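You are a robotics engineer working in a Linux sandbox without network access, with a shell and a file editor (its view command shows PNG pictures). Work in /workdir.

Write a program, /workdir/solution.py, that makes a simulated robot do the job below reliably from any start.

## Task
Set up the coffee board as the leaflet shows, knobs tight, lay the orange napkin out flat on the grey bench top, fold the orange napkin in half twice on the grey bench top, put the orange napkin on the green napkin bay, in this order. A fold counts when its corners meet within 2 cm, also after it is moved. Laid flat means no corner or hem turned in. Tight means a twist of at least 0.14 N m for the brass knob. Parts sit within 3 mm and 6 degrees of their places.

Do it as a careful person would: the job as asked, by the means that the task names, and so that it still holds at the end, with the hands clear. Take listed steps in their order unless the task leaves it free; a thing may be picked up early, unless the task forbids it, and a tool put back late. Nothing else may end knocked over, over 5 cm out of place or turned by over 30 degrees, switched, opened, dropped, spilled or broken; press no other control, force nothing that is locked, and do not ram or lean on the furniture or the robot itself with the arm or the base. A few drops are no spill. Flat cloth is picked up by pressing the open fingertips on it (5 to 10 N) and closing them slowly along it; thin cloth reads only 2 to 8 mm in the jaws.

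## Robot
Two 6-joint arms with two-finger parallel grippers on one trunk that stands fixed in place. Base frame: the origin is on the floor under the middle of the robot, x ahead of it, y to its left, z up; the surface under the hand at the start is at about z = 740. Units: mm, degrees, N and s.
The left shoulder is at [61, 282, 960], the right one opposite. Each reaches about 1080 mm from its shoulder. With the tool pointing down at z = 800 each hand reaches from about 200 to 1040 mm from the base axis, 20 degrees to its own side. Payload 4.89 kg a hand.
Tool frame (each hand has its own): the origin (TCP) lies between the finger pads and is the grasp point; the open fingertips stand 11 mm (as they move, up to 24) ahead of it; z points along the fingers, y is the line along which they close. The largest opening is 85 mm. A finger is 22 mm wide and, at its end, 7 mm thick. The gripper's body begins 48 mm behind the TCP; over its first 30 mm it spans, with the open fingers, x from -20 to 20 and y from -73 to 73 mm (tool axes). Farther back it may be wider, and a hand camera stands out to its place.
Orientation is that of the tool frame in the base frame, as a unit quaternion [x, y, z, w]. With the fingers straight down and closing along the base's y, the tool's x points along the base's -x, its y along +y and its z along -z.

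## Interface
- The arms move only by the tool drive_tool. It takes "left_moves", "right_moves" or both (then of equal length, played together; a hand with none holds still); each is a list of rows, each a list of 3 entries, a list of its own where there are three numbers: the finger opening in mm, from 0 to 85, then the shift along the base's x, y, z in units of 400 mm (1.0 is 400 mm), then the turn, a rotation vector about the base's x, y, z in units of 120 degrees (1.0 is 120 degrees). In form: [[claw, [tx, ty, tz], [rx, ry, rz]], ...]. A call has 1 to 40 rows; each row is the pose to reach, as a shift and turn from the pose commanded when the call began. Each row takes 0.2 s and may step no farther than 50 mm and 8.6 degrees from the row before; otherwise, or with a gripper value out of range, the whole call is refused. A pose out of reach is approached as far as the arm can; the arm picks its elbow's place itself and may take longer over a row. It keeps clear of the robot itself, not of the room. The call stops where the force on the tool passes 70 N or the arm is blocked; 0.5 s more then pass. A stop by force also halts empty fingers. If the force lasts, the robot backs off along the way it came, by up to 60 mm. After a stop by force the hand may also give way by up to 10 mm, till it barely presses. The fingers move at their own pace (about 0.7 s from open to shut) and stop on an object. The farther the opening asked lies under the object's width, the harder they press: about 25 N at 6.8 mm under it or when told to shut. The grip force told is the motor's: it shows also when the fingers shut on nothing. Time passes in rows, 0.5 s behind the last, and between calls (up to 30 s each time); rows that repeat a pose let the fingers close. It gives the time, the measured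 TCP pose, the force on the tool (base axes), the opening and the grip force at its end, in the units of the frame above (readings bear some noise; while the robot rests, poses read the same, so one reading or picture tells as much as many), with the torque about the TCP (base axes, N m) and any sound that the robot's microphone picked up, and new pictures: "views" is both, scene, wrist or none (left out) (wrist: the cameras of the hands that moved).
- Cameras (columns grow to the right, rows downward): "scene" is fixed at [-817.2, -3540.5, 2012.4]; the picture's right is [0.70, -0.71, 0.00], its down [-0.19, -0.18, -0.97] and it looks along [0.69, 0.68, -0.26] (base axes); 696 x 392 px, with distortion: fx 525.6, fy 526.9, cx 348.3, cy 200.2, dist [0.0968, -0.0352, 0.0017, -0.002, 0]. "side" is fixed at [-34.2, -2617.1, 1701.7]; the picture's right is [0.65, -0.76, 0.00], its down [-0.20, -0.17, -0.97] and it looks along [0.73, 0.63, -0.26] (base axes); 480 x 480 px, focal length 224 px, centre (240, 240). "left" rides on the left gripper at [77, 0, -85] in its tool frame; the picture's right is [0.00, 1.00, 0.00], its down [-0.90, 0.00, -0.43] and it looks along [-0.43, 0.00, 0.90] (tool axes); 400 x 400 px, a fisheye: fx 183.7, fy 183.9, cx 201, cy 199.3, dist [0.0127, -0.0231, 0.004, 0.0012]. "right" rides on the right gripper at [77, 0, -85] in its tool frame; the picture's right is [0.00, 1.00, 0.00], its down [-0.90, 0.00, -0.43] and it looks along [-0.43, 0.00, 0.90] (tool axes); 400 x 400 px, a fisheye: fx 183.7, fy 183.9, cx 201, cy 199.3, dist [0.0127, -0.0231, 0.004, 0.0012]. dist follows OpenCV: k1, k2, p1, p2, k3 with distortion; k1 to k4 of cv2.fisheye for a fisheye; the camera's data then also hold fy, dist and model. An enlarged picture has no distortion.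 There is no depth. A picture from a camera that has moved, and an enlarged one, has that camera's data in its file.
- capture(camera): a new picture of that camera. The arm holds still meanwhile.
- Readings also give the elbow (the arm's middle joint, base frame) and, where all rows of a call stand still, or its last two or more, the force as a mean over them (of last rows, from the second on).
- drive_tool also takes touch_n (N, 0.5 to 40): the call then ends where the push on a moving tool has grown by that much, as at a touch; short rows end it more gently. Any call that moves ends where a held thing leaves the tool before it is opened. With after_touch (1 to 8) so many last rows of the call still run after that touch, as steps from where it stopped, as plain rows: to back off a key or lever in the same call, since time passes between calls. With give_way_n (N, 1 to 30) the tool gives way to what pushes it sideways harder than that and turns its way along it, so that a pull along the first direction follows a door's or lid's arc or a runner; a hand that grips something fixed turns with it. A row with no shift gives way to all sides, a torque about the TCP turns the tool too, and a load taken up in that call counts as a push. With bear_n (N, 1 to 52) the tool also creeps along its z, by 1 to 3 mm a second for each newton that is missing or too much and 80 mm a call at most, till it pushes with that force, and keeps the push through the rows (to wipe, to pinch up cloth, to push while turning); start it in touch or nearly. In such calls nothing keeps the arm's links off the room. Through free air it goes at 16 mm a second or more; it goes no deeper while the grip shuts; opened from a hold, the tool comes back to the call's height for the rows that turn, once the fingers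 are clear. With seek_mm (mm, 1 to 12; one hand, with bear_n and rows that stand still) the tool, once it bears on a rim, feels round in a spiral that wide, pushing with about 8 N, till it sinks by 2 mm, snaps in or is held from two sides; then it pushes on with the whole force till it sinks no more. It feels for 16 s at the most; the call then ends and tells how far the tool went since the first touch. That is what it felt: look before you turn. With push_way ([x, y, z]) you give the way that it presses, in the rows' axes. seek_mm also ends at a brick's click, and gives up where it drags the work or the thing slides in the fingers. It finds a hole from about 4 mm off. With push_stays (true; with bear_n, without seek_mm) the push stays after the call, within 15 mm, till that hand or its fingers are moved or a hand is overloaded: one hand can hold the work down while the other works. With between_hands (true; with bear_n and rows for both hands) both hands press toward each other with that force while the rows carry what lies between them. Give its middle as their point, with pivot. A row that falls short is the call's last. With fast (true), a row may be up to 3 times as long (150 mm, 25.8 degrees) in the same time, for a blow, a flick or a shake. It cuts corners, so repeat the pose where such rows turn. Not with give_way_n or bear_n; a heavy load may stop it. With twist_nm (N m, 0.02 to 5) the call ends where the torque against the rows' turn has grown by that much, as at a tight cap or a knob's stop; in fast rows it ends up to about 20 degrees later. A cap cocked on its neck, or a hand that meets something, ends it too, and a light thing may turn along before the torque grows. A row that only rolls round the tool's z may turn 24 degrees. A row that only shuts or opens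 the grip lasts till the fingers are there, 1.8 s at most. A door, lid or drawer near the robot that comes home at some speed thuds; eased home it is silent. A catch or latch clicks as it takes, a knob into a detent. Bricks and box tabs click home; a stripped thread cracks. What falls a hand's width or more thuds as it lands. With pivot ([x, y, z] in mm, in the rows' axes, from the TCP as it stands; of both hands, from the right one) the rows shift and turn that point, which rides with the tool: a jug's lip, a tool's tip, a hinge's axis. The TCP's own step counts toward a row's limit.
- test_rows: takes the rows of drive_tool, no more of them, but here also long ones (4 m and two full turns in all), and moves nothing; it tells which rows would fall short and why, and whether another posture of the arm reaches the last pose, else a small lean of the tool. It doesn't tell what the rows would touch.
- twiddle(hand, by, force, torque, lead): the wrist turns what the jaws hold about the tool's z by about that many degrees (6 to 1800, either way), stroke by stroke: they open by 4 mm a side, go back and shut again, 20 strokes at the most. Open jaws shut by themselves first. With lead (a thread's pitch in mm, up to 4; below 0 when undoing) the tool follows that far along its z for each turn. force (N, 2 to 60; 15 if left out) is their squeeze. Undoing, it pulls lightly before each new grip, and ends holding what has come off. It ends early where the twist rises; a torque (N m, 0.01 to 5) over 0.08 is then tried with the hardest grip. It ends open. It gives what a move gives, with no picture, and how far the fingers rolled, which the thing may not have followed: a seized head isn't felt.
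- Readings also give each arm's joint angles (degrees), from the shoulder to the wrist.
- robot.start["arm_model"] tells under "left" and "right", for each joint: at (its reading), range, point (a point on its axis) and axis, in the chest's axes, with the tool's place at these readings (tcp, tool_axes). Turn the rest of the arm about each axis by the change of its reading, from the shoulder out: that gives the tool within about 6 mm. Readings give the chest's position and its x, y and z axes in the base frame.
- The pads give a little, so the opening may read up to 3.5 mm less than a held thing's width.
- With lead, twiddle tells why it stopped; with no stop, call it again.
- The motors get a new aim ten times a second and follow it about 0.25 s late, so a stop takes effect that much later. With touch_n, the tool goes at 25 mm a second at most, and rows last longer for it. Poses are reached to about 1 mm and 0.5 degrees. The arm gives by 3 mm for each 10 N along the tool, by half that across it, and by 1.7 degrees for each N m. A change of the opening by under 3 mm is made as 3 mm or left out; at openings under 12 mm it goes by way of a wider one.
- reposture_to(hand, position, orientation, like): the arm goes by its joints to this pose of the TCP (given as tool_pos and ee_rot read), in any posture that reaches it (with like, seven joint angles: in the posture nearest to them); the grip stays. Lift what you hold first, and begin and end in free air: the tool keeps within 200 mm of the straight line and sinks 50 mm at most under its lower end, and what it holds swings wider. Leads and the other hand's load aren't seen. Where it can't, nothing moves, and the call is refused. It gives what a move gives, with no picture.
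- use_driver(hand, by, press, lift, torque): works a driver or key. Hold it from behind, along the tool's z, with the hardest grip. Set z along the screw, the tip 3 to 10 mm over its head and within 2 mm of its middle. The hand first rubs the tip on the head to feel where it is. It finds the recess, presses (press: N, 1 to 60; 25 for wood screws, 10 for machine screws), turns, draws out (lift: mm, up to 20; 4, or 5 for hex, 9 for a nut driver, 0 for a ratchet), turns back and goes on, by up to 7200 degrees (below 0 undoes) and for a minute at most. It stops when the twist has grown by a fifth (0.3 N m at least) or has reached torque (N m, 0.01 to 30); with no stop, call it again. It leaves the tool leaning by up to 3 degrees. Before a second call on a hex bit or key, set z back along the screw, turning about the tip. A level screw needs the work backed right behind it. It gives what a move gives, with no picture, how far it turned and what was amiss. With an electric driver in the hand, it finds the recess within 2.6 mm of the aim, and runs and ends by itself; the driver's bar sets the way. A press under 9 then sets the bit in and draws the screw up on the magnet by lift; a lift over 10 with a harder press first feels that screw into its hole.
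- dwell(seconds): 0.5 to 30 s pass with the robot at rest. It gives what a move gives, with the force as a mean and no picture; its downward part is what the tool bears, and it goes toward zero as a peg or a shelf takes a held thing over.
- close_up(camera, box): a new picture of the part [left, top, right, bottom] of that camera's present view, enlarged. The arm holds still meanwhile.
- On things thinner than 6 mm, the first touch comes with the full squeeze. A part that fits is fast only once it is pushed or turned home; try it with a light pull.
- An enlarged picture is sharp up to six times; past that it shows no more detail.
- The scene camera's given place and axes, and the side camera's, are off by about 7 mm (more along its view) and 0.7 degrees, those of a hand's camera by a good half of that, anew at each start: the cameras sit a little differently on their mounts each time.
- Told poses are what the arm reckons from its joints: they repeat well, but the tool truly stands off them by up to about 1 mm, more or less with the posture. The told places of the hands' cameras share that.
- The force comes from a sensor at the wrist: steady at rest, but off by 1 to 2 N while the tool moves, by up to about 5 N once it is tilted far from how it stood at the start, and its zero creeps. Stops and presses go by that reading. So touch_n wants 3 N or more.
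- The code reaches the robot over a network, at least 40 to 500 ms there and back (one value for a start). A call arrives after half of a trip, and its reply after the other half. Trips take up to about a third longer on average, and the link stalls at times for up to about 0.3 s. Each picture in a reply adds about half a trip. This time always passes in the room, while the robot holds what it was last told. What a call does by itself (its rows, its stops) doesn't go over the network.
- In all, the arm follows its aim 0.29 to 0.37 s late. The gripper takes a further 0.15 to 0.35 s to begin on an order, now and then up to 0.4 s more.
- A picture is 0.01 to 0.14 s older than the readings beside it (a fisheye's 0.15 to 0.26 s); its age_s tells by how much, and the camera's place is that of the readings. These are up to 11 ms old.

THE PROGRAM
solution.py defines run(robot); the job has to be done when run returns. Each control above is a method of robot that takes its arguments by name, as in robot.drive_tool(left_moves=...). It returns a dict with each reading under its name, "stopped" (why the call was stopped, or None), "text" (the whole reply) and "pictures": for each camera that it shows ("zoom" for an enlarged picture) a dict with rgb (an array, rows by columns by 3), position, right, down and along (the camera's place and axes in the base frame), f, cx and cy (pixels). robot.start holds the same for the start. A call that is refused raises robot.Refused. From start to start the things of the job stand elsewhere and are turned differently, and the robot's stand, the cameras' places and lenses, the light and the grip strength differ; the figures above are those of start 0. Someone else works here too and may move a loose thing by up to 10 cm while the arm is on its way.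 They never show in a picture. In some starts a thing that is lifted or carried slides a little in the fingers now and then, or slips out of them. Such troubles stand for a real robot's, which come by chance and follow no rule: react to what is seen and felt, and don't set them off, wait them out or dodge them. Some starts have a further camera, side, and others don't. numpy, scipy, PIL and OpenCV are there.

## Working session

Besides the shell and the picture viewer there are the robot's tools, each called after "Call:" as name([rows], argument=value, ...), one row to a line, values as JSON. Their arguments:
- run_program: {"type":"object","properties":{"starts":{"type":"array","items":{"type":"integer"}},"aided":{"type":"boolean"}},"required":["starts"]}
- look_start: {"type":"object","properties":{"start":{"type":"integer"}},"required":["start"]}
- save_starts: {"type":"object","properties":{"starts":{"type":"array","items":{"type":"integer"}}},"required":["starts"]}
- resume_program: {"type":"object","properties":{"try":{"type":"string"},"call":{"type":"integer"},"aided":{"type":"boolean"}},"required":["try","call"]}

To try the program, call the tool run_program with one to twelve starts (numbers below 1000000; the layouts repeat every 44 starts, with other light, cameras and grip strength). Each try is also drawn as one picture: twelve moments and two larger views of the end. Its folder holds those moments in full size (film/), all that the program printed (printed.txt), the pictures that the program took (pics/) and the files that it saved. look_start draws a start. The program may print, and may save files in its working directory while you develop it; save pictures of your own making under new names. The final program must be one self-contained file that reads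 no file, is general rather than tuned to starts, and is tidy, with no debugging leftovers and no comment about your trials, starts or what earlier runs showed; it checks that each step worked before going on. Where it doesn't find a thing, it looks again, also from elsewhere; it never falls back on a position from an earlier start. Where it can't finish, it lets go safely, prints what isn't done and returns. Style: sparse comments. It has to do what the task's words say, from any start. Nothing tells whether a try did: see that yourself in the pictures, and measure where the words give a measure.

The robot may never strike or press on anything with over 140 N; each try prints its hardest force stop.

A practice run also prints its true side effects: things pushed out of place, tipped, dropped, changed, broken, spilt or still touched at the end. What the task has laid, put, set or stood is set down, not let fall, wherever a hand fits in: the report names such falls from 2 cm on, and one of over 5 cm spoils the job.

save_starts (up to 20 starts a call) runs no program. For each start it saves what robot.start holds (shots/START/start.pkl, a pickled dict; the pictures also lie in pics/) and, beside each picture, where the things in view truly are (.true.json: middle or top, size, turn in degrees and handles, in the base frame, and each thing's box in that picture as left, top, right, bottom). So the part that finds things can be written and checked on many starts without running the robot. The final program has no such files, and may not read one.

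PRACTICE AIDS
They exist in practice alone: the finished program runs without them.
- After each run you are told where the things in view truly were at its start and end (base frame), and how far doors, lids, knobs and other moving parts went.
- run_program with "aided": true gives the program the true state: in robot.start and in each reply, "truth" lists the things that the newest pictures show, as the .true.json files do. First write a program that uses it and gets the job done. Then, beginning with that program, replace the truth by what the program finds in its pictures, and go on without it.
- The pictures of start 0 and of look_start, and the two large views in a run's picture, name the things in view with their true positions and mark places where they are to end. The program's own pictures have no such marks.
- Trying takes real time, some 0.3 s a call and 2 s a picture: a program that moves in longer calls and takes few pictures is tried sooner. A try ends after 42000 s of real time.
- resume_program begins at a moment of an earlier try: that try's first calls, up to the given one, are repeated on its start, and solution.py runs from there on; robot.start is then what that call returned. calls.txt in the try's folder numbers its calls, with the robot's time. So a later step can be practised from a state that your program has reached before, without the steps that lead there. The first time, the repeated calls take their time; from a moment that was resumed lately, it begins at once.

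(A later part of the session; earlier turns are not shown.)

Call:
run_program(starts=[113,119,120,121,123,125,126,127,128,129,131,132], aided=true)

```text
start 113: the program ran to its end; ended at 2742 s after 1223 calls; force stops 0; side effects: none; picture: runs/074_start113/film.png
truly, at the start (base frame, mm): coffee board middle [705.0, 390.0, 753.0], turned -90.0 degrees; stand bridge middle [731.0, -316.0, 745.0], turned -54.0 degrees; coffee dripper middle [495.0, 183.0, 771.0], turned -141.0 degrees; stand post middle [693.0, -42.0, 811.0], turned -116.0 degrees; stand post middle [669.0, -93.0, 811.0], turned -116.0 degrees; mesh filter middle [537.0, 492.0, 762.0], turned -106.0 degrees; enamel mug middle [643.0, 686.0, 770.0], turned 140.0 degrees; sugar pot middle [551.0, 736.0, 760.0], turned -76.0 degrees; milk pot middle [471.0, 51.0, 767.0], turned 143.0 degrees; small water glass middle [727.0, 105.0, 771.0], turned -21.0 degrees; sugar pot lid middle [507.0, 621.0, 752.0], turned -59.0 degrees; brass knob middle [980.0, -10.0, 748.0], turned -103.0 degrees; brass knob middle [598.0, -136.0, 748.0], turned -95.0 degrees; orange napkin middle [597.0, 5.0, 754.0], its own corners [[694.0, 94.0, 741.0], [690.0, 33.0, 746.0], [506.0, -65.0, 741.0], [510.0, 68.0, 741.0]], 38% lying open; grey bench top top [780.0, 200.0, 740.0], turned -90.0 degrees; green napkin bay top [705.0, 488.0, 748.0], turned -90.0 degrees
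truly, at the end (base frame, mm): coffee board middle [705.0, 390.0, 753.0], turned -90.0 degrees; stand bridge middle [753.0, 298.0, 863.0], turned -90.0 degrees; coffee dripper middle [753.0, 297.0, 887.0], turned -140.0 degrees; stand post middle [753.0, 355.0, 813.0], turned 179.0 degrees; stand post middle [753.0, 240.0, 813.0], turned -92.0 degrees; mesh filter middle [753.0, 297.0, 898.0], turned -76.0 degrees; enamel mug middle [742.0, 298.0, 778.0], turned -89.0 degrees; sugar pot middle [647.0, 358.0, 768.0], turned -120.0 degrees; milk pot middle [646.0, 294.0, 775.0], turned -147.0 degrees; small water glass middle [647.0, 232.0, 779.0], turned -6.0 degrees; sugar pot lid middle [647.0, 358.0, 793.0], turned -134.0 degrees; brass knob middle [753.0, 240.0, 876.0], turned -131.0 degrees; orange napkin middle [706.0, 487.0, 751.0], its own corners [[644.0, 547.0, 751.0], [659.0, 544.0, 754.0], [649.0, 555.0, 756.0], [649.0, 554.0, 759.0]], 26% lying open; grey bench top top [780.0, 200.0, 740.0], turned -90.0 degrees; green napkin bay top [705.0, 488.0, 748.0], turned -90.0 degrees

start 119: the program ran to its end; ended at 1913 s after 760 calls; force stops 0; side effects: none; picture: runs/074_start119/film.png
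truly, at the start (base frame, mm): coffee board middle [695.0, 392.0, 753.0], turned -92.0 degrees; stand bridge middle [764.0, 85.0, 745.0], turned -80.0 degrees; coffee dripper middle [500.0, 316.0, 771.0], turned -9.0 degrees; stand post middle [881.0, 72.0, 811.0], turned -75.0 degrees; stand post middle [896.0, 18.0, 811.0], turned -75.0 degrees; mesh filter middle [520.0, 425.0, 762.0], turned -90.0 degrees; enamel mug middle [486.0, 519.0, 770.0], turned -96.0 degrees; sugar pot middle [451.0, 639.0, 760.0], turned 113.0 degrees; milk pot middle [467.0, 220.0, 767.0], turned -78.0 degrees; small water glass middle [541.0, 123.0, 771.0], turned -169.0 degrees; sugar pot lid middle [575.0, 737.0, 752.0], turned -42.0 degrees; brass knob middle [757.0, -144.0, 748.0], turned -88.0 degrees; brass knob middle [969.0, 18.0, 748.0], turned 94.0 degrees; orange napkin middle [611.0, -23.0, 753.0], its own corners [[698.0, 76.0, 741.0], [699.0, 11.0, 741.0], [503.0, -94.0, 741.0], [579.0, -13.0, 762.0]], 31% lying open; grey bench top top [780.0, 200.0, 740.0], turned -90.0 degrees; green napkin bay top [698.0, 490.0, 748.0], turned -92.0 degrees
truly, at the end (base frame, mm): coffee board middle [695.0, 392.0, 753.0], turned -92.0 degrees; stand bridge middle [740.0, 299.0, 863.0], turned 88.0 degrees; coffee dripper middle [740.0, 299.0, 887.0], turned -55.0 degrees; stand post middle [742.0, 356.0, 813.0], turned -4.0 degrees; stand post middle [738.0, 241.0, 813.0], turned -94.0 degrees; mesh filter middle [741.0, 298.0, 898.0], turned -152.0 degrees; enamel mug middle [729.0, 299.0, 778.0], turned -93.0 degrees; sugar pot middle [636.0, 363.0, 768.0], turned 65.0 degrees; milk pot middle [633.0, 298.0, 775.0], turned -34.0 degrees; small water glass middle [632.0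, 236.0, 779.0], turned -67.0 degrees; sugar pot lid middle [636.0, 363.0, 793.0], turned -119.0 degrees; brass knob middle [742.0, 356.0, 876.0], turned -118.0 degrees; brass knob middle [738.0, 241.0, 876.0], turned 115.0 degrees; orange napkin middle [702.0, 489.0, 751.0], its own corners [[643.0, 553.0, 750.0], [666.0, 540.0, 751.0], [641.0, 552.0, 751.0], [638.0, 558.0, 749.0]], 26% lying open; grey bench top top [780.0, 200.0, 740.0], turned -90.0 degrees; green napkin bay top [698.0, 490.0, 748.0], turned -92.0 degrees

start 120: the program ran to its end; ended at 3107 s after 1022 calls; force stops 0; side effects: cof napkin is still touched; picture: runs/074_start120/film.png
truly, at the start (base frame, mm): coffee board middle [717.0, 242.0, 753.0], turned -90.0 degrees; stand bridge middle [771.0, -56.0, 745.0], turned -120.0 degrees; coffee dripper middle [543.0, 180.0, 771.0], turned -87.0 degrees; stand post middle [712.0, -216.0, 811.0], turned -61.0 degrees; stand post middle [740.0, -265.0, 811.0], turned -61.0 degrees; mesh filter middle [519.0, 284.0, 762.0], turned -95.0 degrees; enamel mug middle [537.0, 396.0, 770.0], turned -96.0 degrees; sugar pot middle [601.0, 518.0, 760.0], turned 65.0 degrees; milk pot middle [569.0, 75.0, 767.0], turned 124.0 degrees; small water glass middle [457.0, 193.0, 771.0], turned 8.0 degrees; sugar pot lid middle [514.0, 517.0, 752.0], turned -105.0 degrees; brass knob middle [655.0, -375.0, 748.0], turned 48.0 degrees; brass knob middle [907.0, -191.0, 748.0], turned -153.0 degrees; orange napkin middle [545.0, -96.0, 754.0], its own corners [[610.0, 13.0, 741.0], [625.0, -51.0, 741.0], [458.0, -182.0, 774.0], [515.0, -114.0, 751.0]], 30% lying open; grey bench top top [780.0, 50.0, 740.0], turned -90.0 degrees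; green napkin bay top [718.0, 340.0, 748.0], turned -90.0 degrees
truly, at the end (base frame, mm): coffee board middle [717.0, 242.0, 753.0], turned -90.0 degrees; stand bridge middle [764.0, 149.0, 863.0], turned -90.0 degrees; coffee dripper middle [765.0, 149.0, 887.0], turned -43.0 degrees; stand post middle [765.0, 207.0, 813.0], turned -1.0 degrees; stand post middle [764.0, 92.0, 813.0], turned -93.0 degrees; mesh filter middle [765.0, 148.0, 898.0], turned -155.0 degrees; enamel mug middle [753.0, 150.0, 778.0], turned -93.0 degrees; sugar pot middle [659.0, 210.0, 768.0], turned 34.0 degrees; milk pot middle [658.0, 146.0, 775.0], turned -98.0 degrees; small water glass middle [657.0, 84.0, 779.0], turned 68.0 degrees; sugar pot lid middle [659.0, 210.0, 793.0], turned -180.0 degrees; brass knob middle [764.0, 92.0, 876.0], turned -131.0 degrees; brass knob middle [765.0, 207.0, 876.0], turned -171.0 degrees; orange napkin middle [580.0, -189.0, 744.0], its own corners [[662.0, -332.0, 741.0], [507.0, -306.0, 743.0], [466.0, -51.0, 742.0], [729.0, -74.0, 746.0]], 79% lying open; grey bench top top [780.0, 50.0, 740.0], turned -90.0 degrees; green napkin bay top [718.0, 340.0, 748.0], turned -90.0 degrees

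start 121: the program ran to its end; ended at 2466 s after 1002 calls; force stops 0; side effects: none; picture: runs/074_start121/film.png
truly, at the start (base frame, mm): coffee board middle [717.0, 220.0, 753.0], turned -92.0 degrees; stand bridge middle [760.0, -75.0, 745.0], turned -104.0 degrees; coffee dripper middle [544.0, 167.0, 771.0], turned -166.0 degrees; stand post middle [882.0, -116.0, 811.0], turned -68.0 degrees; stand post middle [903.0, -168.0, 811.0], turned -68.0 degrees; mesh filter middle [487.0, 283.0, 762.0], turned -79.0 degrees; enamel mug middle [516.0, 402.0, 770.0], turned -154.0 degrees; sugar pot middle [616.0, 470.0, 760.0], turned -46.0 degrees; milk pot middle [456.0, 127.0, 767.0], turned -27.0 degrees; small water glass middle [509.0, 24.0, 771.0], turned 23.0 degrees; sugar pot lid middle [509.0, 597.0, 752.0], turned 20.0 degrees; brass knob middle [870.0, -314.0, 748.0], turned -109.0 degrees; brass knob middle [663.0, -319.0, 748.0], turned 105.0 degrees; orange napkin middle [619.0, -87.0, 757.0], its own corners [[711.0, -1.0, 744.0], [705.0, -42.0, 741.0], [513.0, -157.0, 743.0], [602.0, -47.0, 780.0]], 27% lying open; grey bench top top [780.0, 50.0, 740.0], turned -90.0 degrees; green napkin bay top [720.0, 318.0, 748.0], turned -92.0 degrees
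truly, at the end (base frame, mm): coffee board middle [717.0, 219.0, 753.0], turned -92.0 degrees; stand bridge middle [762.0, 124.0, 863.0], turned -92.0 degrees; coffee dripper middle [762.0, 124.0, 887.0], turned -168.0 degrees; stand post middle [764.0, 182.0, 813.0], turned -3.0 degrees; stand post middle [760.0, 68.0, 813.0], turned -94.0 degrees; mesh filter middle [762.0, 125.0, 898.0], turned -5.0 degrees; enamel mug middle [750.0, 126.0, 778.0], turned -92.0 degrees; sugar pot middle [658.0, 190.0, 768.0], turned -34.0 degrees; milk pot middle [655.0, 125.0, 775.0], turned 30.0 degrees; small water glass middle [653.0, 63.0, 779.0], turned 111.0 degrees; sugar pot lid middle [658.0, 190.0, 793.0], turned -56.0 degrees; brass knob middle [760.0, 68.0, 876.0], turned -171.0 degrees; brass knob middle [764.0, 182.0, 876.0], turned 71.0 degrees; orange napkin middle [715.0, 322.0, 751.0], its own corners [[656.0, 386.0, 752.0], [651.0, 383.0, 750.0], [649.0, 385.0, 749.0], [656.0, 381.0, 753.0]], 25% lying open; grey bench top top [780.0, 50.0, 740.0], turned -90.0 degrees; green napkin bay top [720.0, 317.0, 748.0], turned -92.0 degrees

start 123: the program ran to its end; ended at 2525 s after 955 calls; force stops 0; side effects: none; picture: runs/074_start123/film.png
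truly, at the start (base frame, mm): coffee board middle [722.0, 315.0, 753.0], turned -91.0 degrees; stand bridge middle [787.0, 24.0, 745.0], turned -92.0 degrees; coffee dripper middle [511.0, 215.0, 771.0], turned -75.0 degrees; stand post middle [672.0, -160.0, 811.0], turned -91.0 degrees; stand post middle [671.0, -216.0, 811.0], turned -91.0 degrees; mesh filter middle [551.0, 330.0, 762.0], turned -65.0 degrees; enamel mug middle [558.0, 442.0, 770.0], turned -88.0 degrees; sugar pot middle [459.0, 434.0, 760.0], turned -87.0 degrees; milk pot middle [469.0, 95.0, 767.0], turned 89.0 degrees; small water glass middle [565.0, 35.0, 771.0], turned -169.0 degrees; sugar pot lid middle [648.0, 627.0, 752.0], turned 39.0 degrees; brass knob middle [756.0, -176.0, 748.0], turned 166.0 degrees; brass knob middle [750.0, -271.0, 748.0], turned 48.0 degrees; orange napkin middle [556.0, -93.0, 754.0], its own corners [[666.0, -11.0, 741.0], [650.0, -83.0, 741.0], [461.0, -105.0, 755.0], [532.0, -99.0, 768.0]], 30% lying open; grey bench top top [780.0, 100.0, 740.0], turned -90.0 degrees; green napkin bay top [724.0, 413.0, 748.0], turned -91.0 degrees
truly, at the end (base frame, mm): coffee board middle [722.0, 316.0, 753.0], turned -91.0 degrees; stand bridge middle [769.0, 223.0, 863.0], turned -91.0 degrees; coffee dripper middle [769.0, 222.0, 887.0], turned -106.0 degrees; stand post middle [769.0, 280.0, 813.0], turned 177.0 degrees; stand post middle [767.0, 165.0, 813.0], turned -94.0 degrees; mesh filter middle [768.0, 222.0, 898.0], turned -51.0 degrees; enamel mug middle [758.0, 223.0, 778.0], turned -91.0 degrees; sugar pot middle [663.0, 285.0, 768.0], turned -133.0 degrees; milk pot middle [662.0, 221.0, 775.0], turned 133.0 degrees; small water glass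 middle [661.0, 158.0, 779.0], turned -38.0 degrees; sugar pot lid middle [663.0, 285.0, 793.0], turned -37.0 degrees; brass knob middle [769.0, 280.0, 876.0], turned 129.0 degrees; brass knob middle [767.0, 165.0, 876.0], turned 49.0 degrees; orange napkin middle [726.0, 414.0, 752.0], its own corners [[662.0, 479.0, 749.0], [670.0, 483.0, 752.0], [668.0, 480.0, 753.0], [667.0, 482.0, 756.0]], 26% lying open; grey bench top top [780.0, 100.0, 740.0], turned -90.0 degrees; green napkin bay top [724.0, 414.0, 748.0], turned -91.0 degrees

start 125: the program ran to its end; ended at 1786 s after 779 calls; force stops 0; side effects: none; picture: runs/074_start125/film.png
truly, at the start (base frame, mm): coffee board middle [750.0, 401.0, 753.0], turned -87.0 degrees; stand bridge middle [844.0, 113.0, 745.0], turned -94.0 degrees; coffee dripper middle [560.0, 374.0, 771.0], turned -83.0 degrees; stand post middle [840.0, -2.0, 811.0], turned -104.0 degrees; stand post middle [827.0, -56.0, 811.0], turned -104.0 degrees; mesh filter middle [556.0, 490.0, 762.0], turned -102.0 degrees; enamel mug middle [540.0, 609.0, 770.0], turned -97.0 degrees; sugar pot middle [586.0, 777.0, 760.0], turned 126.0 degrees; milk pot middle [586.0, 253.0, 767.0], turned 35.0 degrees; small water glass middle [531.0, 154.0, 771.0], turned -169.0 degrees; sugar pot lid middle [514.0, 693.0, 752.0], turned -26.0 degrees; brass knob middle [1020.0, -31.0, 748.0], turned 45.0 degrees; brass knob middle [631.0, -95.0, 748.0], turned -108.0 degrees; orange napkin middle [592.0, 21.0, 755.0], its own corners [[701.0, 96.0, 741.0], [691.0, 30.0, 741.0], [493.0, -3.0, 741.0], [573.0, 29.0, 759.0]], 29% lying open; grey bench top top [830.0, 250.0, 740.0], turned -90.0 degrees; green napkin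 bay top [746.0, 498.0, 748.0], turned -87.0 degrees
truly, at the end (base frame, mm): coffee board middle [750.0, 398.0, 753.0], turned -87.0 degrees; stand bridge middle [803.0, 308.0, 863.0], turned 93.0 degrees; coffee dripper middle [803.0, 308.0, 887.0], turned -17.0 degrees; stand post middle [800.0, 365.0, 813.0], turned -178.0 degrees; stand post middle [805.0, 250.0, 813.0], turned -90.0 degrees; mesh filter middle [803.0, 308.0, 898.0], turned -175.0 degrees; enamel mug middle [792.0, 308.0, 778.0], turned -89.0 degrees; sugar pot middle [694.0, 364.0, 768.0], turned 68.0 degrees; milk pot middle [697.0, 299.0, 775.0], turned 64.0 degrees; small water glass middle [699.0, 237.0, 779.0], turned -47.0 degrees; sugar pot lid middle [694.0, 364.0, 793.0], turned -99.0 degrees; brass knob middle [800.0, 365.0, 876.0], turned 6.0 degrees; brass knob middle [805.0, 250.0, 876.0], turned 130.0 degrees; orange napkin middle [746.0, 497.0, 751.0], its own corners [[689.0, 564.0, 753.0], [686.0, 565.0, 749.0], [687.0, 564.0, 751.0], [688.0, 564.0, 752.0]], 26% lying open; grey bench top top [830.0, 250.0, 740.0], turned -90.0 degrees; green napkin bay top [746.0, 496.0, 748.0], turned -87.0 degrees

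start 126: the program ran to its end; ended at 3102 s after 1215 calls; force stops 0; side effects: none; picture: runs/074_start126/film.png
truly, at the start (base frame, mm): coffee board middle [696.0, 295.0, 753.0], turned -91.0 degrees; stand bridge middle [589.0, -301.0, 745.0], turned 12.0 degrees; coffee dripper middle [605.0, 31.0, 771.0], turned 4.0 degrees; stand post middle [801.0, -232.0, 811.0], turned -126.0 degrees; stand post middle [769.0, -277.0, 811.0], turned -126.0 degrees; mesh filter middle [524.0, 272.0, 762.0], turned -80.0 degrees; enamel mug middle [467.0, 404.0, 770.0], turned -81.0 degrees; sugar pot middle [621.0, 539.0, 760.0], turned -92.0 degrees; milk pot middle [482.0, 126.0, 767.0], turned 178.0 degrees; small water glass middle [498.0, 25.0, 771.0], turned -172.0 degrees; sugar pot lid middle [496.0, 570.0, 752.0], turned 82.0 degrees; brass knob middle [894.0, -413.0, 748.0], turned 56.0 degrees; brass knob middle [651.0, -406.0, 748.0], turned 50.0 degrees; orange napkin middle [590.0, -138.0, 754.0], its own corners [[681.0, -34.0, 743.0], [679.0, -104.0, 741.0], [477.0, -195.0, 750.0], [578.0, -119.0, 783.0]], 31% lying open; grey bench top top [780.0, 50.0, 740.0], turned -90.0 degrees; green napkin bay top [697.0, 393.0, 748.0], turned -91.0 degrees
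truly, at the end (base frame, mm): coffee board middle [695.0, 296.0, 753.0], turned -91.0 degrees; stand bridge middle [742.0, 202.0, 863.0], turned 89.0 degrees; coffee dripper middle [743.0, 203.0, 887.0], turned 3.0 degrees; stand post middle [743.0, 260.0, 813.0], turned 87.0 degrees; stand post middle [741.0, 145.0, 813.0], turned -93.0 degrees; mesh filter middle [742.0, 203.0, 898.0], turned -126.0 degrees; enamel mug middle [731.0, 203.0, 778.0], turned -91.0 degrees; sugar pot middle [636.0, 265.0, 768.0], turned -49.0 degrees; milk pot middle [636.0, 201.0, 775.0], turned -93.0 degrees; small water glass middle [635.0, 138.0, 779.0], turned -112.0 degrees; sugar pot lid middle [636.0, 265.0, 793.0], turned 6.0 degrees; brass knob middle [743.0, 260.0, 876.0], turned 46.0 degrees; brass knob middle [741.0, 145.0, 876.0], turned 40.0 degrees; orange napkin middle [585.0, -92.0, 743.0], its own corners [[457.0, -207.0, 741.0], [712.0, -210.0, 754.0], [718.0, 48.0, 741.0], [449.0, 38.0, 747.0]], 92% lying open; grey bench top top [780.0, 50.0, 740.0], turned -90.0 degrees; green napkin bay top [697.0, 394.0, 748.0], turned -91.0 degrees

start 127: the program ran to its end; ended at 1782 s after 671 calls; force stops 0; side effects: none; picture: runs/074_start127/film.png
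truly, at the start (base frame, mm): coffee board middle [708.0, 427.0, 753.0], turned -90.0 degrees; stand bridge middle [797.0, 20.0, 745.0], turned -108.0 degrees; coffee dripper middle [535.0, 325.0, 771.0], turned 72.0 degrees; stand post middle [672.0, -66.0, 811.0], turned -105.0 degrees; stand post middle [658.0, -120.0, 811.0], turned -105.0 degrees; mesh filter middle [500.0, 431.0, 762.0], turned -11.0 degrees; enamel mug middle [514.0, 543.0, 770.0], turned -96.0 degrees; sugar pot middle [643.0, 696.0, 760.0], turned 5.0 degrees; milk pot middle [526.0, 189.0, 767.0], turned 5.0 degrees; small water glass middle [632.0, 156.0, 771.0], turned -40.0 degrees; sugar pot lid middle [563.0, 781.0, 752.0], turned -101.0 degrees; brass knob middle [749.0, -138.0, 748.0], turned 28.0 degrees; brass knob middle [859.0, -236.0, 748.0], turned -63.0 degrees; orange napkin middle [620.0, 7.0, 756.0], its own corners [[715.0, 91.0, 743.0], [711.0, 36.0, 744.0], [529.0, -48.0, 741.0], [516.0, 67.0, 741.0]], 34% lying open; grey bench top top [780.0, 200.0, 740.0], turned -90.0 degrees; green napkin bay top [709.0, 525.0, 748.0], turned -90.0 degrees
truly, at the end (base frame, mm): coffee board middle [708.0, 428.0, 753.0], turned -90.0 degrees; stand bridge middle [756.0, 334.0, 863.0], turned -91.0 degrees; coffee dripper middle [756.0, 335.0, 887.0], turned 116.0 degrees; stand post middle [756.0, 392.0, 813.0], turned 178.0 degrees; stand post middle [755.0, 277.0, 813.0], turned -93.0 degrees; mesh filter middle [756.0, 335.0, 898.0], turned 63.0 degrees; enamel mug middle [745.0, 335.0, 778.0], turned -88.0 degrees; sugar pot middle [651.0, 396.0, 768.0], turned 19.0 degrees; milk pot middle [650.0, 332.0, 775.0], turned 50.0 degrees; small water glass middle [649.0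, 270.0, 779.0], turned 65.0 degrees; sugar pot lid middle [651.0, 396.0, 793.0], turned -176.0 degrees; brass knob middle [755.0, 278.0, 876.0], turned 35.0 degrees; brass knob middle [756.0, 392.0, 876.0], turned -72.0 degrees; orange napkin middle [709.0, 524.0, 751.0], its own corners [[646.0, 589.0, 749.0], [650.0, 586.0, 752.0], [650.0, 591.0, 751.0], [646.0, 589.0, 750.0]], 25% lying open; grey bench top top [780.0, 200.0, 740.0], turned -90.0 degrees; green napkin bay top [709.0, 526.0, 748.0], turned -90.0 degrees

start 128: the program ran to its end; ended at 2906 s after 1215 calls; force stops 0; side effects: none; picture: runs/074_start128/film.png
truly, at the start (base frame, mm): coffee board middle [720.0, 391.0, 753.0], turned -91.0 degrees; stand bridge middle [749.0, 81.0, 745.0], turned -104.0 degrees; coffee dripper middle [551.0, 312.0, 771.0], turned -99.0 degrees; stand post middle [725.0, -79.0, 811.0], turned -65.0 degrees; stand post middle [748.0, -129.0, 811.0], turned -65.0 degrees; mesh filter middle [555.0, 469.0, 762.0], turned -167.0 degrees; enamel mug middle [527.0, 582.0, 770.0], turned 103.0 degrees; sugar pot middle [458.0, 485.0, 760.0], turned 164.0 degrees; milk pot middle [476.0, 217.0, 767.0], turned -118.0 degrees; small water glass middle [563.0, 133.0, 771.0], turned 12.0 degrees; sugar pot lid middle [602.0, 710.0, 752.0], turned -28.0 degrees; brass knob middle [832.0, -249.0, 748.0], turned -159.0 degrees; brass knob middle [873.0, -71.0, 748.0], turned 15.0 degrees; orange napkin middle [573.0, 10.0, 756.0], its own corners [[678.0, 100.0, 741.0], [666.0, 16.0, 741.0], [508.0, 2.0, 741.0], [558.0, 19.0, 765.0]], 29% lying open; grey bench top top [780.0, 200.0, 740.0], turned -90.0 degrees; green napkin bay top [722.0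, 489.0, 748.0], turned -91.0 degrees
truly, at the end (base frame, mm): coffee board middle [720.0, 390.0, 753.0], turned -91.0 degrees; stand bridge middle [766.0, 297.0, 863.0], turned -91.0 degrees; coffee dripper middle [766.0, 296.0, 887.0], turned -115.0 degrees; stand post middle [767.0, 354.0, 813.0], turned -2.0 degrees; stand post middle [766.0, 240.0, 813.0], turned -93.0 degrees; mesh filter middle [766.0, 297.0, 898.0], turned -91.0 degrees; enamel mug middle [755.0, 297.0, 778.0], turned -90.0 degrees; sugar pot middle [661.0, 360.0, 768.0], turned 118.0 degrees; milk pot middle [660.0, 295.0, 775.0], turned -74.0 degrees; small water glass middle [659.0, 233.0, 779.0], turned 116.0 degrees; sugar pot lid middle [661.0, 360.0, 793.0], turned -104.0 degrees; brass knob middle [766.0, 240.0, 876.0], turned -165.0 degrees; orange napkin middle [722.0, 486.0, 751.0], its own corners [[664.0, 554.0, 755.0], [666.0, 550.0, 754.0], [663.0, 549.0, 749.0], [669.0, 550.0, 759.0]], 26% lying open; grey bench top top [780.0, 200.0, 740.0], turned -90.0 degrees; green napkin bay top [722.0, 488.0, 748.0], turned -91.0 degrees

start 129: the program ran to its end; ended at 3056 s after 1181 calls; force stops 0; side effects: none; picture: runs/074_start129/film.png
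truly, at the start (base frame, mm): coffee board middle [704.0, 417.0, 753.0], turned -95.0 degrees; stand bridge middle [927.0, 9.0, 745.0], turned 135.0 degrees; coffee dripper middle [521.0, 376.0, 771.0], turned -92.0 degrees; stand post middle [726.0, 54.0, 811.0], turned -83.0 degrees; stand post middle [733.0, -2.0, 811.0], turned -83.0 degrees; mesh filter middle [510.0, 502.0, 762.0], turned 93.0 degrees; enamel mug middle [497.0, 612.0, 770.0], turned -91.0 degrees; sugar pot middle [627.0, 770.0, 760.0], turned -141.0 degrees; milk pot middle [534.0, 194.0, 767.0], turned -28.0 degrees; small water glass middle [521.0, 287.0, 771.0], turned 77.0 degrees; sugar pot lid middle [503.0, 770.0, 752.0], turned 102.0 degrees; brass knob middle [746.0, -114.0, 748.0], turned 136.0 degrees; brass knob middle [798.0, -8.0, 748.0], turned -112.0 degrees; orange napkin middle [602.0, 67.0, 756.0], its own corners [[685.0, 170.0, 741.0], [694.0, 106.0, 741.0], [497.0, -4.0, 749.0], [581.0, 95.0, 773.0]], 31% lying open; grey bench top top [780.0, 250.0, 740.0], turned -90.0 degrees; green napkin bay top [712.0, 515.0, 748.0], turned -95.0 degrees
truly, at the end (base frame, mm): coffee board middle [704.0, 417.0, 753.0], turned -95.0 degrees; stand bridge middle [745.0, 321.0, 863.0], turned -94.0 degrees; coffee dripper middle [744.0, 321.0, 887.0], turned -36.0 degrees; stand post middle [749.0, 378.0, 813.0], turned -7.0 degrees; stand post middle [740.0, 264.0, 813.0], turned -97.0 degrees; mesh filter middle [744.0, 321.0, 898.0], turned 119.0 degrees; enamel mug middle [733.0, 322.0, 778.0], turned -95.0 degrees; sugar pot middle [644.0, 389.0, 768.0], turned 172.0 degrees; milk pot middle [638.0, 326.0, 775.0], turned 57.0 degrees; small water glass middle [633.0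, 265.0, 779.0], turned 132.0 degrees; sugar pot lid middle [644.0, 389.0, 793.0], turned 21.0 degrees; brass knob middle [749.0, 378.0, 876.0], turned 91.0 degrees; brass knob middle [740.0, 264.0, 876.0], turned -96.0 degrees; orange napkin middle [605.0, 60.0, 742.0], its own corners [[727.0, -68.0, 742.0], [484.0, -72.0, 756.0], [480.0, 127.0, 743.0], [715.0, 176.0, 741.0]], 83% lying open; grey bench top top [780.0, 250.0, 740.0], turned -90.0 degrees; green napkin bay top [712.0, 515.0, 748.0], turned -95.0 degrees

start 131: the program ran to its end; ended at 1408 s after 599 calls; force stops 0; side effects: none; picture: runs/074_start131/film.png
truly, at the start (base frame, mm): coffee board middle [707.0, 360.0, 753.0], turned -85.0 degrees; stand bridge middle [779.0, 61.0, 745.0], turned -95.0 degrees; coffee dripper middle [524.0, 262.0, 771.0], turned -91.0 degrees; stand post middle [823.0, -126.0, 811.0], turned -59.0 degrees; stand post middle [851.0, -174.0, 811.0], turned -59.0 degrees; mesh filter middle [494.0, 374.0, 762.0], turned 41.0 degrees; enamel mug middle [504.0, 483.0, 770.0], turned -103.0 degrees; sugar pot middle [463.0, 659.0, 760.0], turned 1.0 degrees; milk pot middle [508.0, 134.0, 767.0], turned -17.0 degrees; small water glass middle [592.0, 99.0, 771.0], turned -123.0 degrees; sugar pot lid middle [588.0, 647.0, 752.0], turned 114.0 degrees; brass knob middle [679.0, -277.0, 748.0], turned -49.0 degrees; brass knob middle [647.0, -128.0, 748.0], turned 57.0 degrees; orange napkin middle [594.0, -70.0, 757.0], its own corners [[657.0, 36.0, 748.0], [684.0, -37.0, 742.0], [508.0, -145.0, 741.0], [535.0, -25.0, 754.0]], 31% lying open; grey bench top top [780.0, 150.0, 740.0], turned -90.0 degrees; green napkin bay top [699.0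, 457.0, 748.0], turned -85.0 degrees
truly, at the end (base frame, mm): coffee board middle [706.0, 360.0, 753.0], turned -85.0 degrees; stand bridge middle [762.0, 272.0, 863.0], turned 96.0 degrees; coffee dripper middle [761.0, 271.0, 887.0], turned -41.0 degrees; stand post middle [757.0, 330.0, 813.0], turned 3.0 degrees; stand post middle [766.0, 214.0, 813.0], turned -87.0 degrees; mesh filter middle [761.0, 271.0, 898.0], turned 62.0 degrees; enamel mug middle [751.0, 272.0, 778.0], turned -85.0 degrees; sugar pot middle [651.0, 324.0, 768.0], turned -39.0 degrees; milk pot middle [656.0, 260.0, 775.0], turned -42.0 degrees; small water glass middle [661.0, 198.0, 779.0], turned -28.0 degrees; sugar pot lid middle [651.0, 324.0, 793.0], turned 44.0 degrees; brass knob middle [757.0, 330.0, 876.0], turned -80.0 degrees; brass knob middle [766.0, 214.0, 876.0], turned 67.0 degrees; orange napkin middle [698.0, 455.0, 751.0], its own corners [[633.0, 519.0, 749.0], [636.0, 520.0, 751.0], [643.0, 525.0, 751.0], [644.0, 525.0, 755.0]], 27% lying open; grey bench top top [780.0, 150.0, 740.0], turned -90.0 degrees; green napkin bay top [698.0, 458.0, 748.0], turned -85.0 degrees

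start 132: the program ran to its end; ended at 2924 s after 1166 calls; force stops 0; side effects: none; picture: runs/074_start132/film.png
truly, at the start (base frame, mm): coffee board middle [759.0, 265.0, 753.0], turned -93.0 degrees; stand bridge middle [826.0, -71.0, 745.0], turned -97.0 degrees; coffee dripper middle [536.0, 181.0, 771.0], turned 98.0 degrees; stand post middle [753.0, -211.0, 811.0], turned -98.0 degrees; stand post middle [745.0, -266.0, 811.0], turned -98.0 degrees; mesh filter middle [588.0, 301.0, 762.0], turned -90.0 degrees; enamel mug middle [655.0, 616.0, 770.0], turned 142.0 degrees; sugar pot middle [586.0, 405.0, 760.0], turned -62.0 degrees; milk pot middle [557.0, 95.0, 767.0], turned 105.0 degrees; small water glass middle [548.0, 22.0, 771.0], turned 79.0 degrees; sugar pot lid middle [559.0, 484.0, 752.0], turned -28.0 degrees; brass knob middle [649.0, -250.0, 748.0], turned -103.0 degrees; brass knob middle [765.0, -371.0, 748.0], turned -37.0 degrees; orange napkin middle [670.0, -99.0, 757.0], its own corners [[773.0, -19.0, 746.0], [762.0, -67.0, 742.0], [583.0, -179.0, 741.0], [547.0, -65.0, 741.0]], 35% lying open; grey bench top top [830.0, 50.0, 740.0], turned -90.0 degrees; green napkin bay top [764.0, 363.0, 748.0], turned -93.0 degrees
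truly, at the end (base frame, mm): coffee board middle [759.0, 265.0, 753.0], turned -93.0 degrees; stand bridge middle [803.0, 171.0, 863.0], turned -93.0 degrees; coffee dripper middle [803.0, 171.0, 887.0], turned 155.0 degrees; stand post middle [805.0, 228.0, 813.0], turned 175.0 degrees; stand post middle [799.0, 113.0, 813.0], turned -96.0 degrees; mesh filter middle [802.0, 170.0, 898.0], turned -33.0 degrees; enamel mug middle [791.0, 171.0, 778.0], turned -93.0 degrees; sugar pot middle [700.0, 237.0, 768.0], turned -64.0 degrees; milk pot middle [696.0, 172.0, 775.0], turned 71.0 degrees; small water glass middle [692.0, 111.0, 779.0], turned 136.0 degrees; sugar pot lid middle [700.0, 237.0, 793.0], turned -105.0 degrees; brass knob middle [805.0, 228.0, 876.0], turned -46.0 degrees; brass knob middle [799.0, 113.0, 876.0], turned -4.0 degrees; orange napkin middle [725.0, -131.0, 746.0], its own corners [[582.0, -66.0, 757.0], [787.0, 5.0, 744.0], [722.0, -205.0, 755.0], [703.0, -256.0, 748.0]], 52% lying open; grey bench top top [830.0, 50.0, 740.0], turned -90.0 degrees; green napkin bay top [764.0, 363.0, 748.0], turned -93.0 degrees
```

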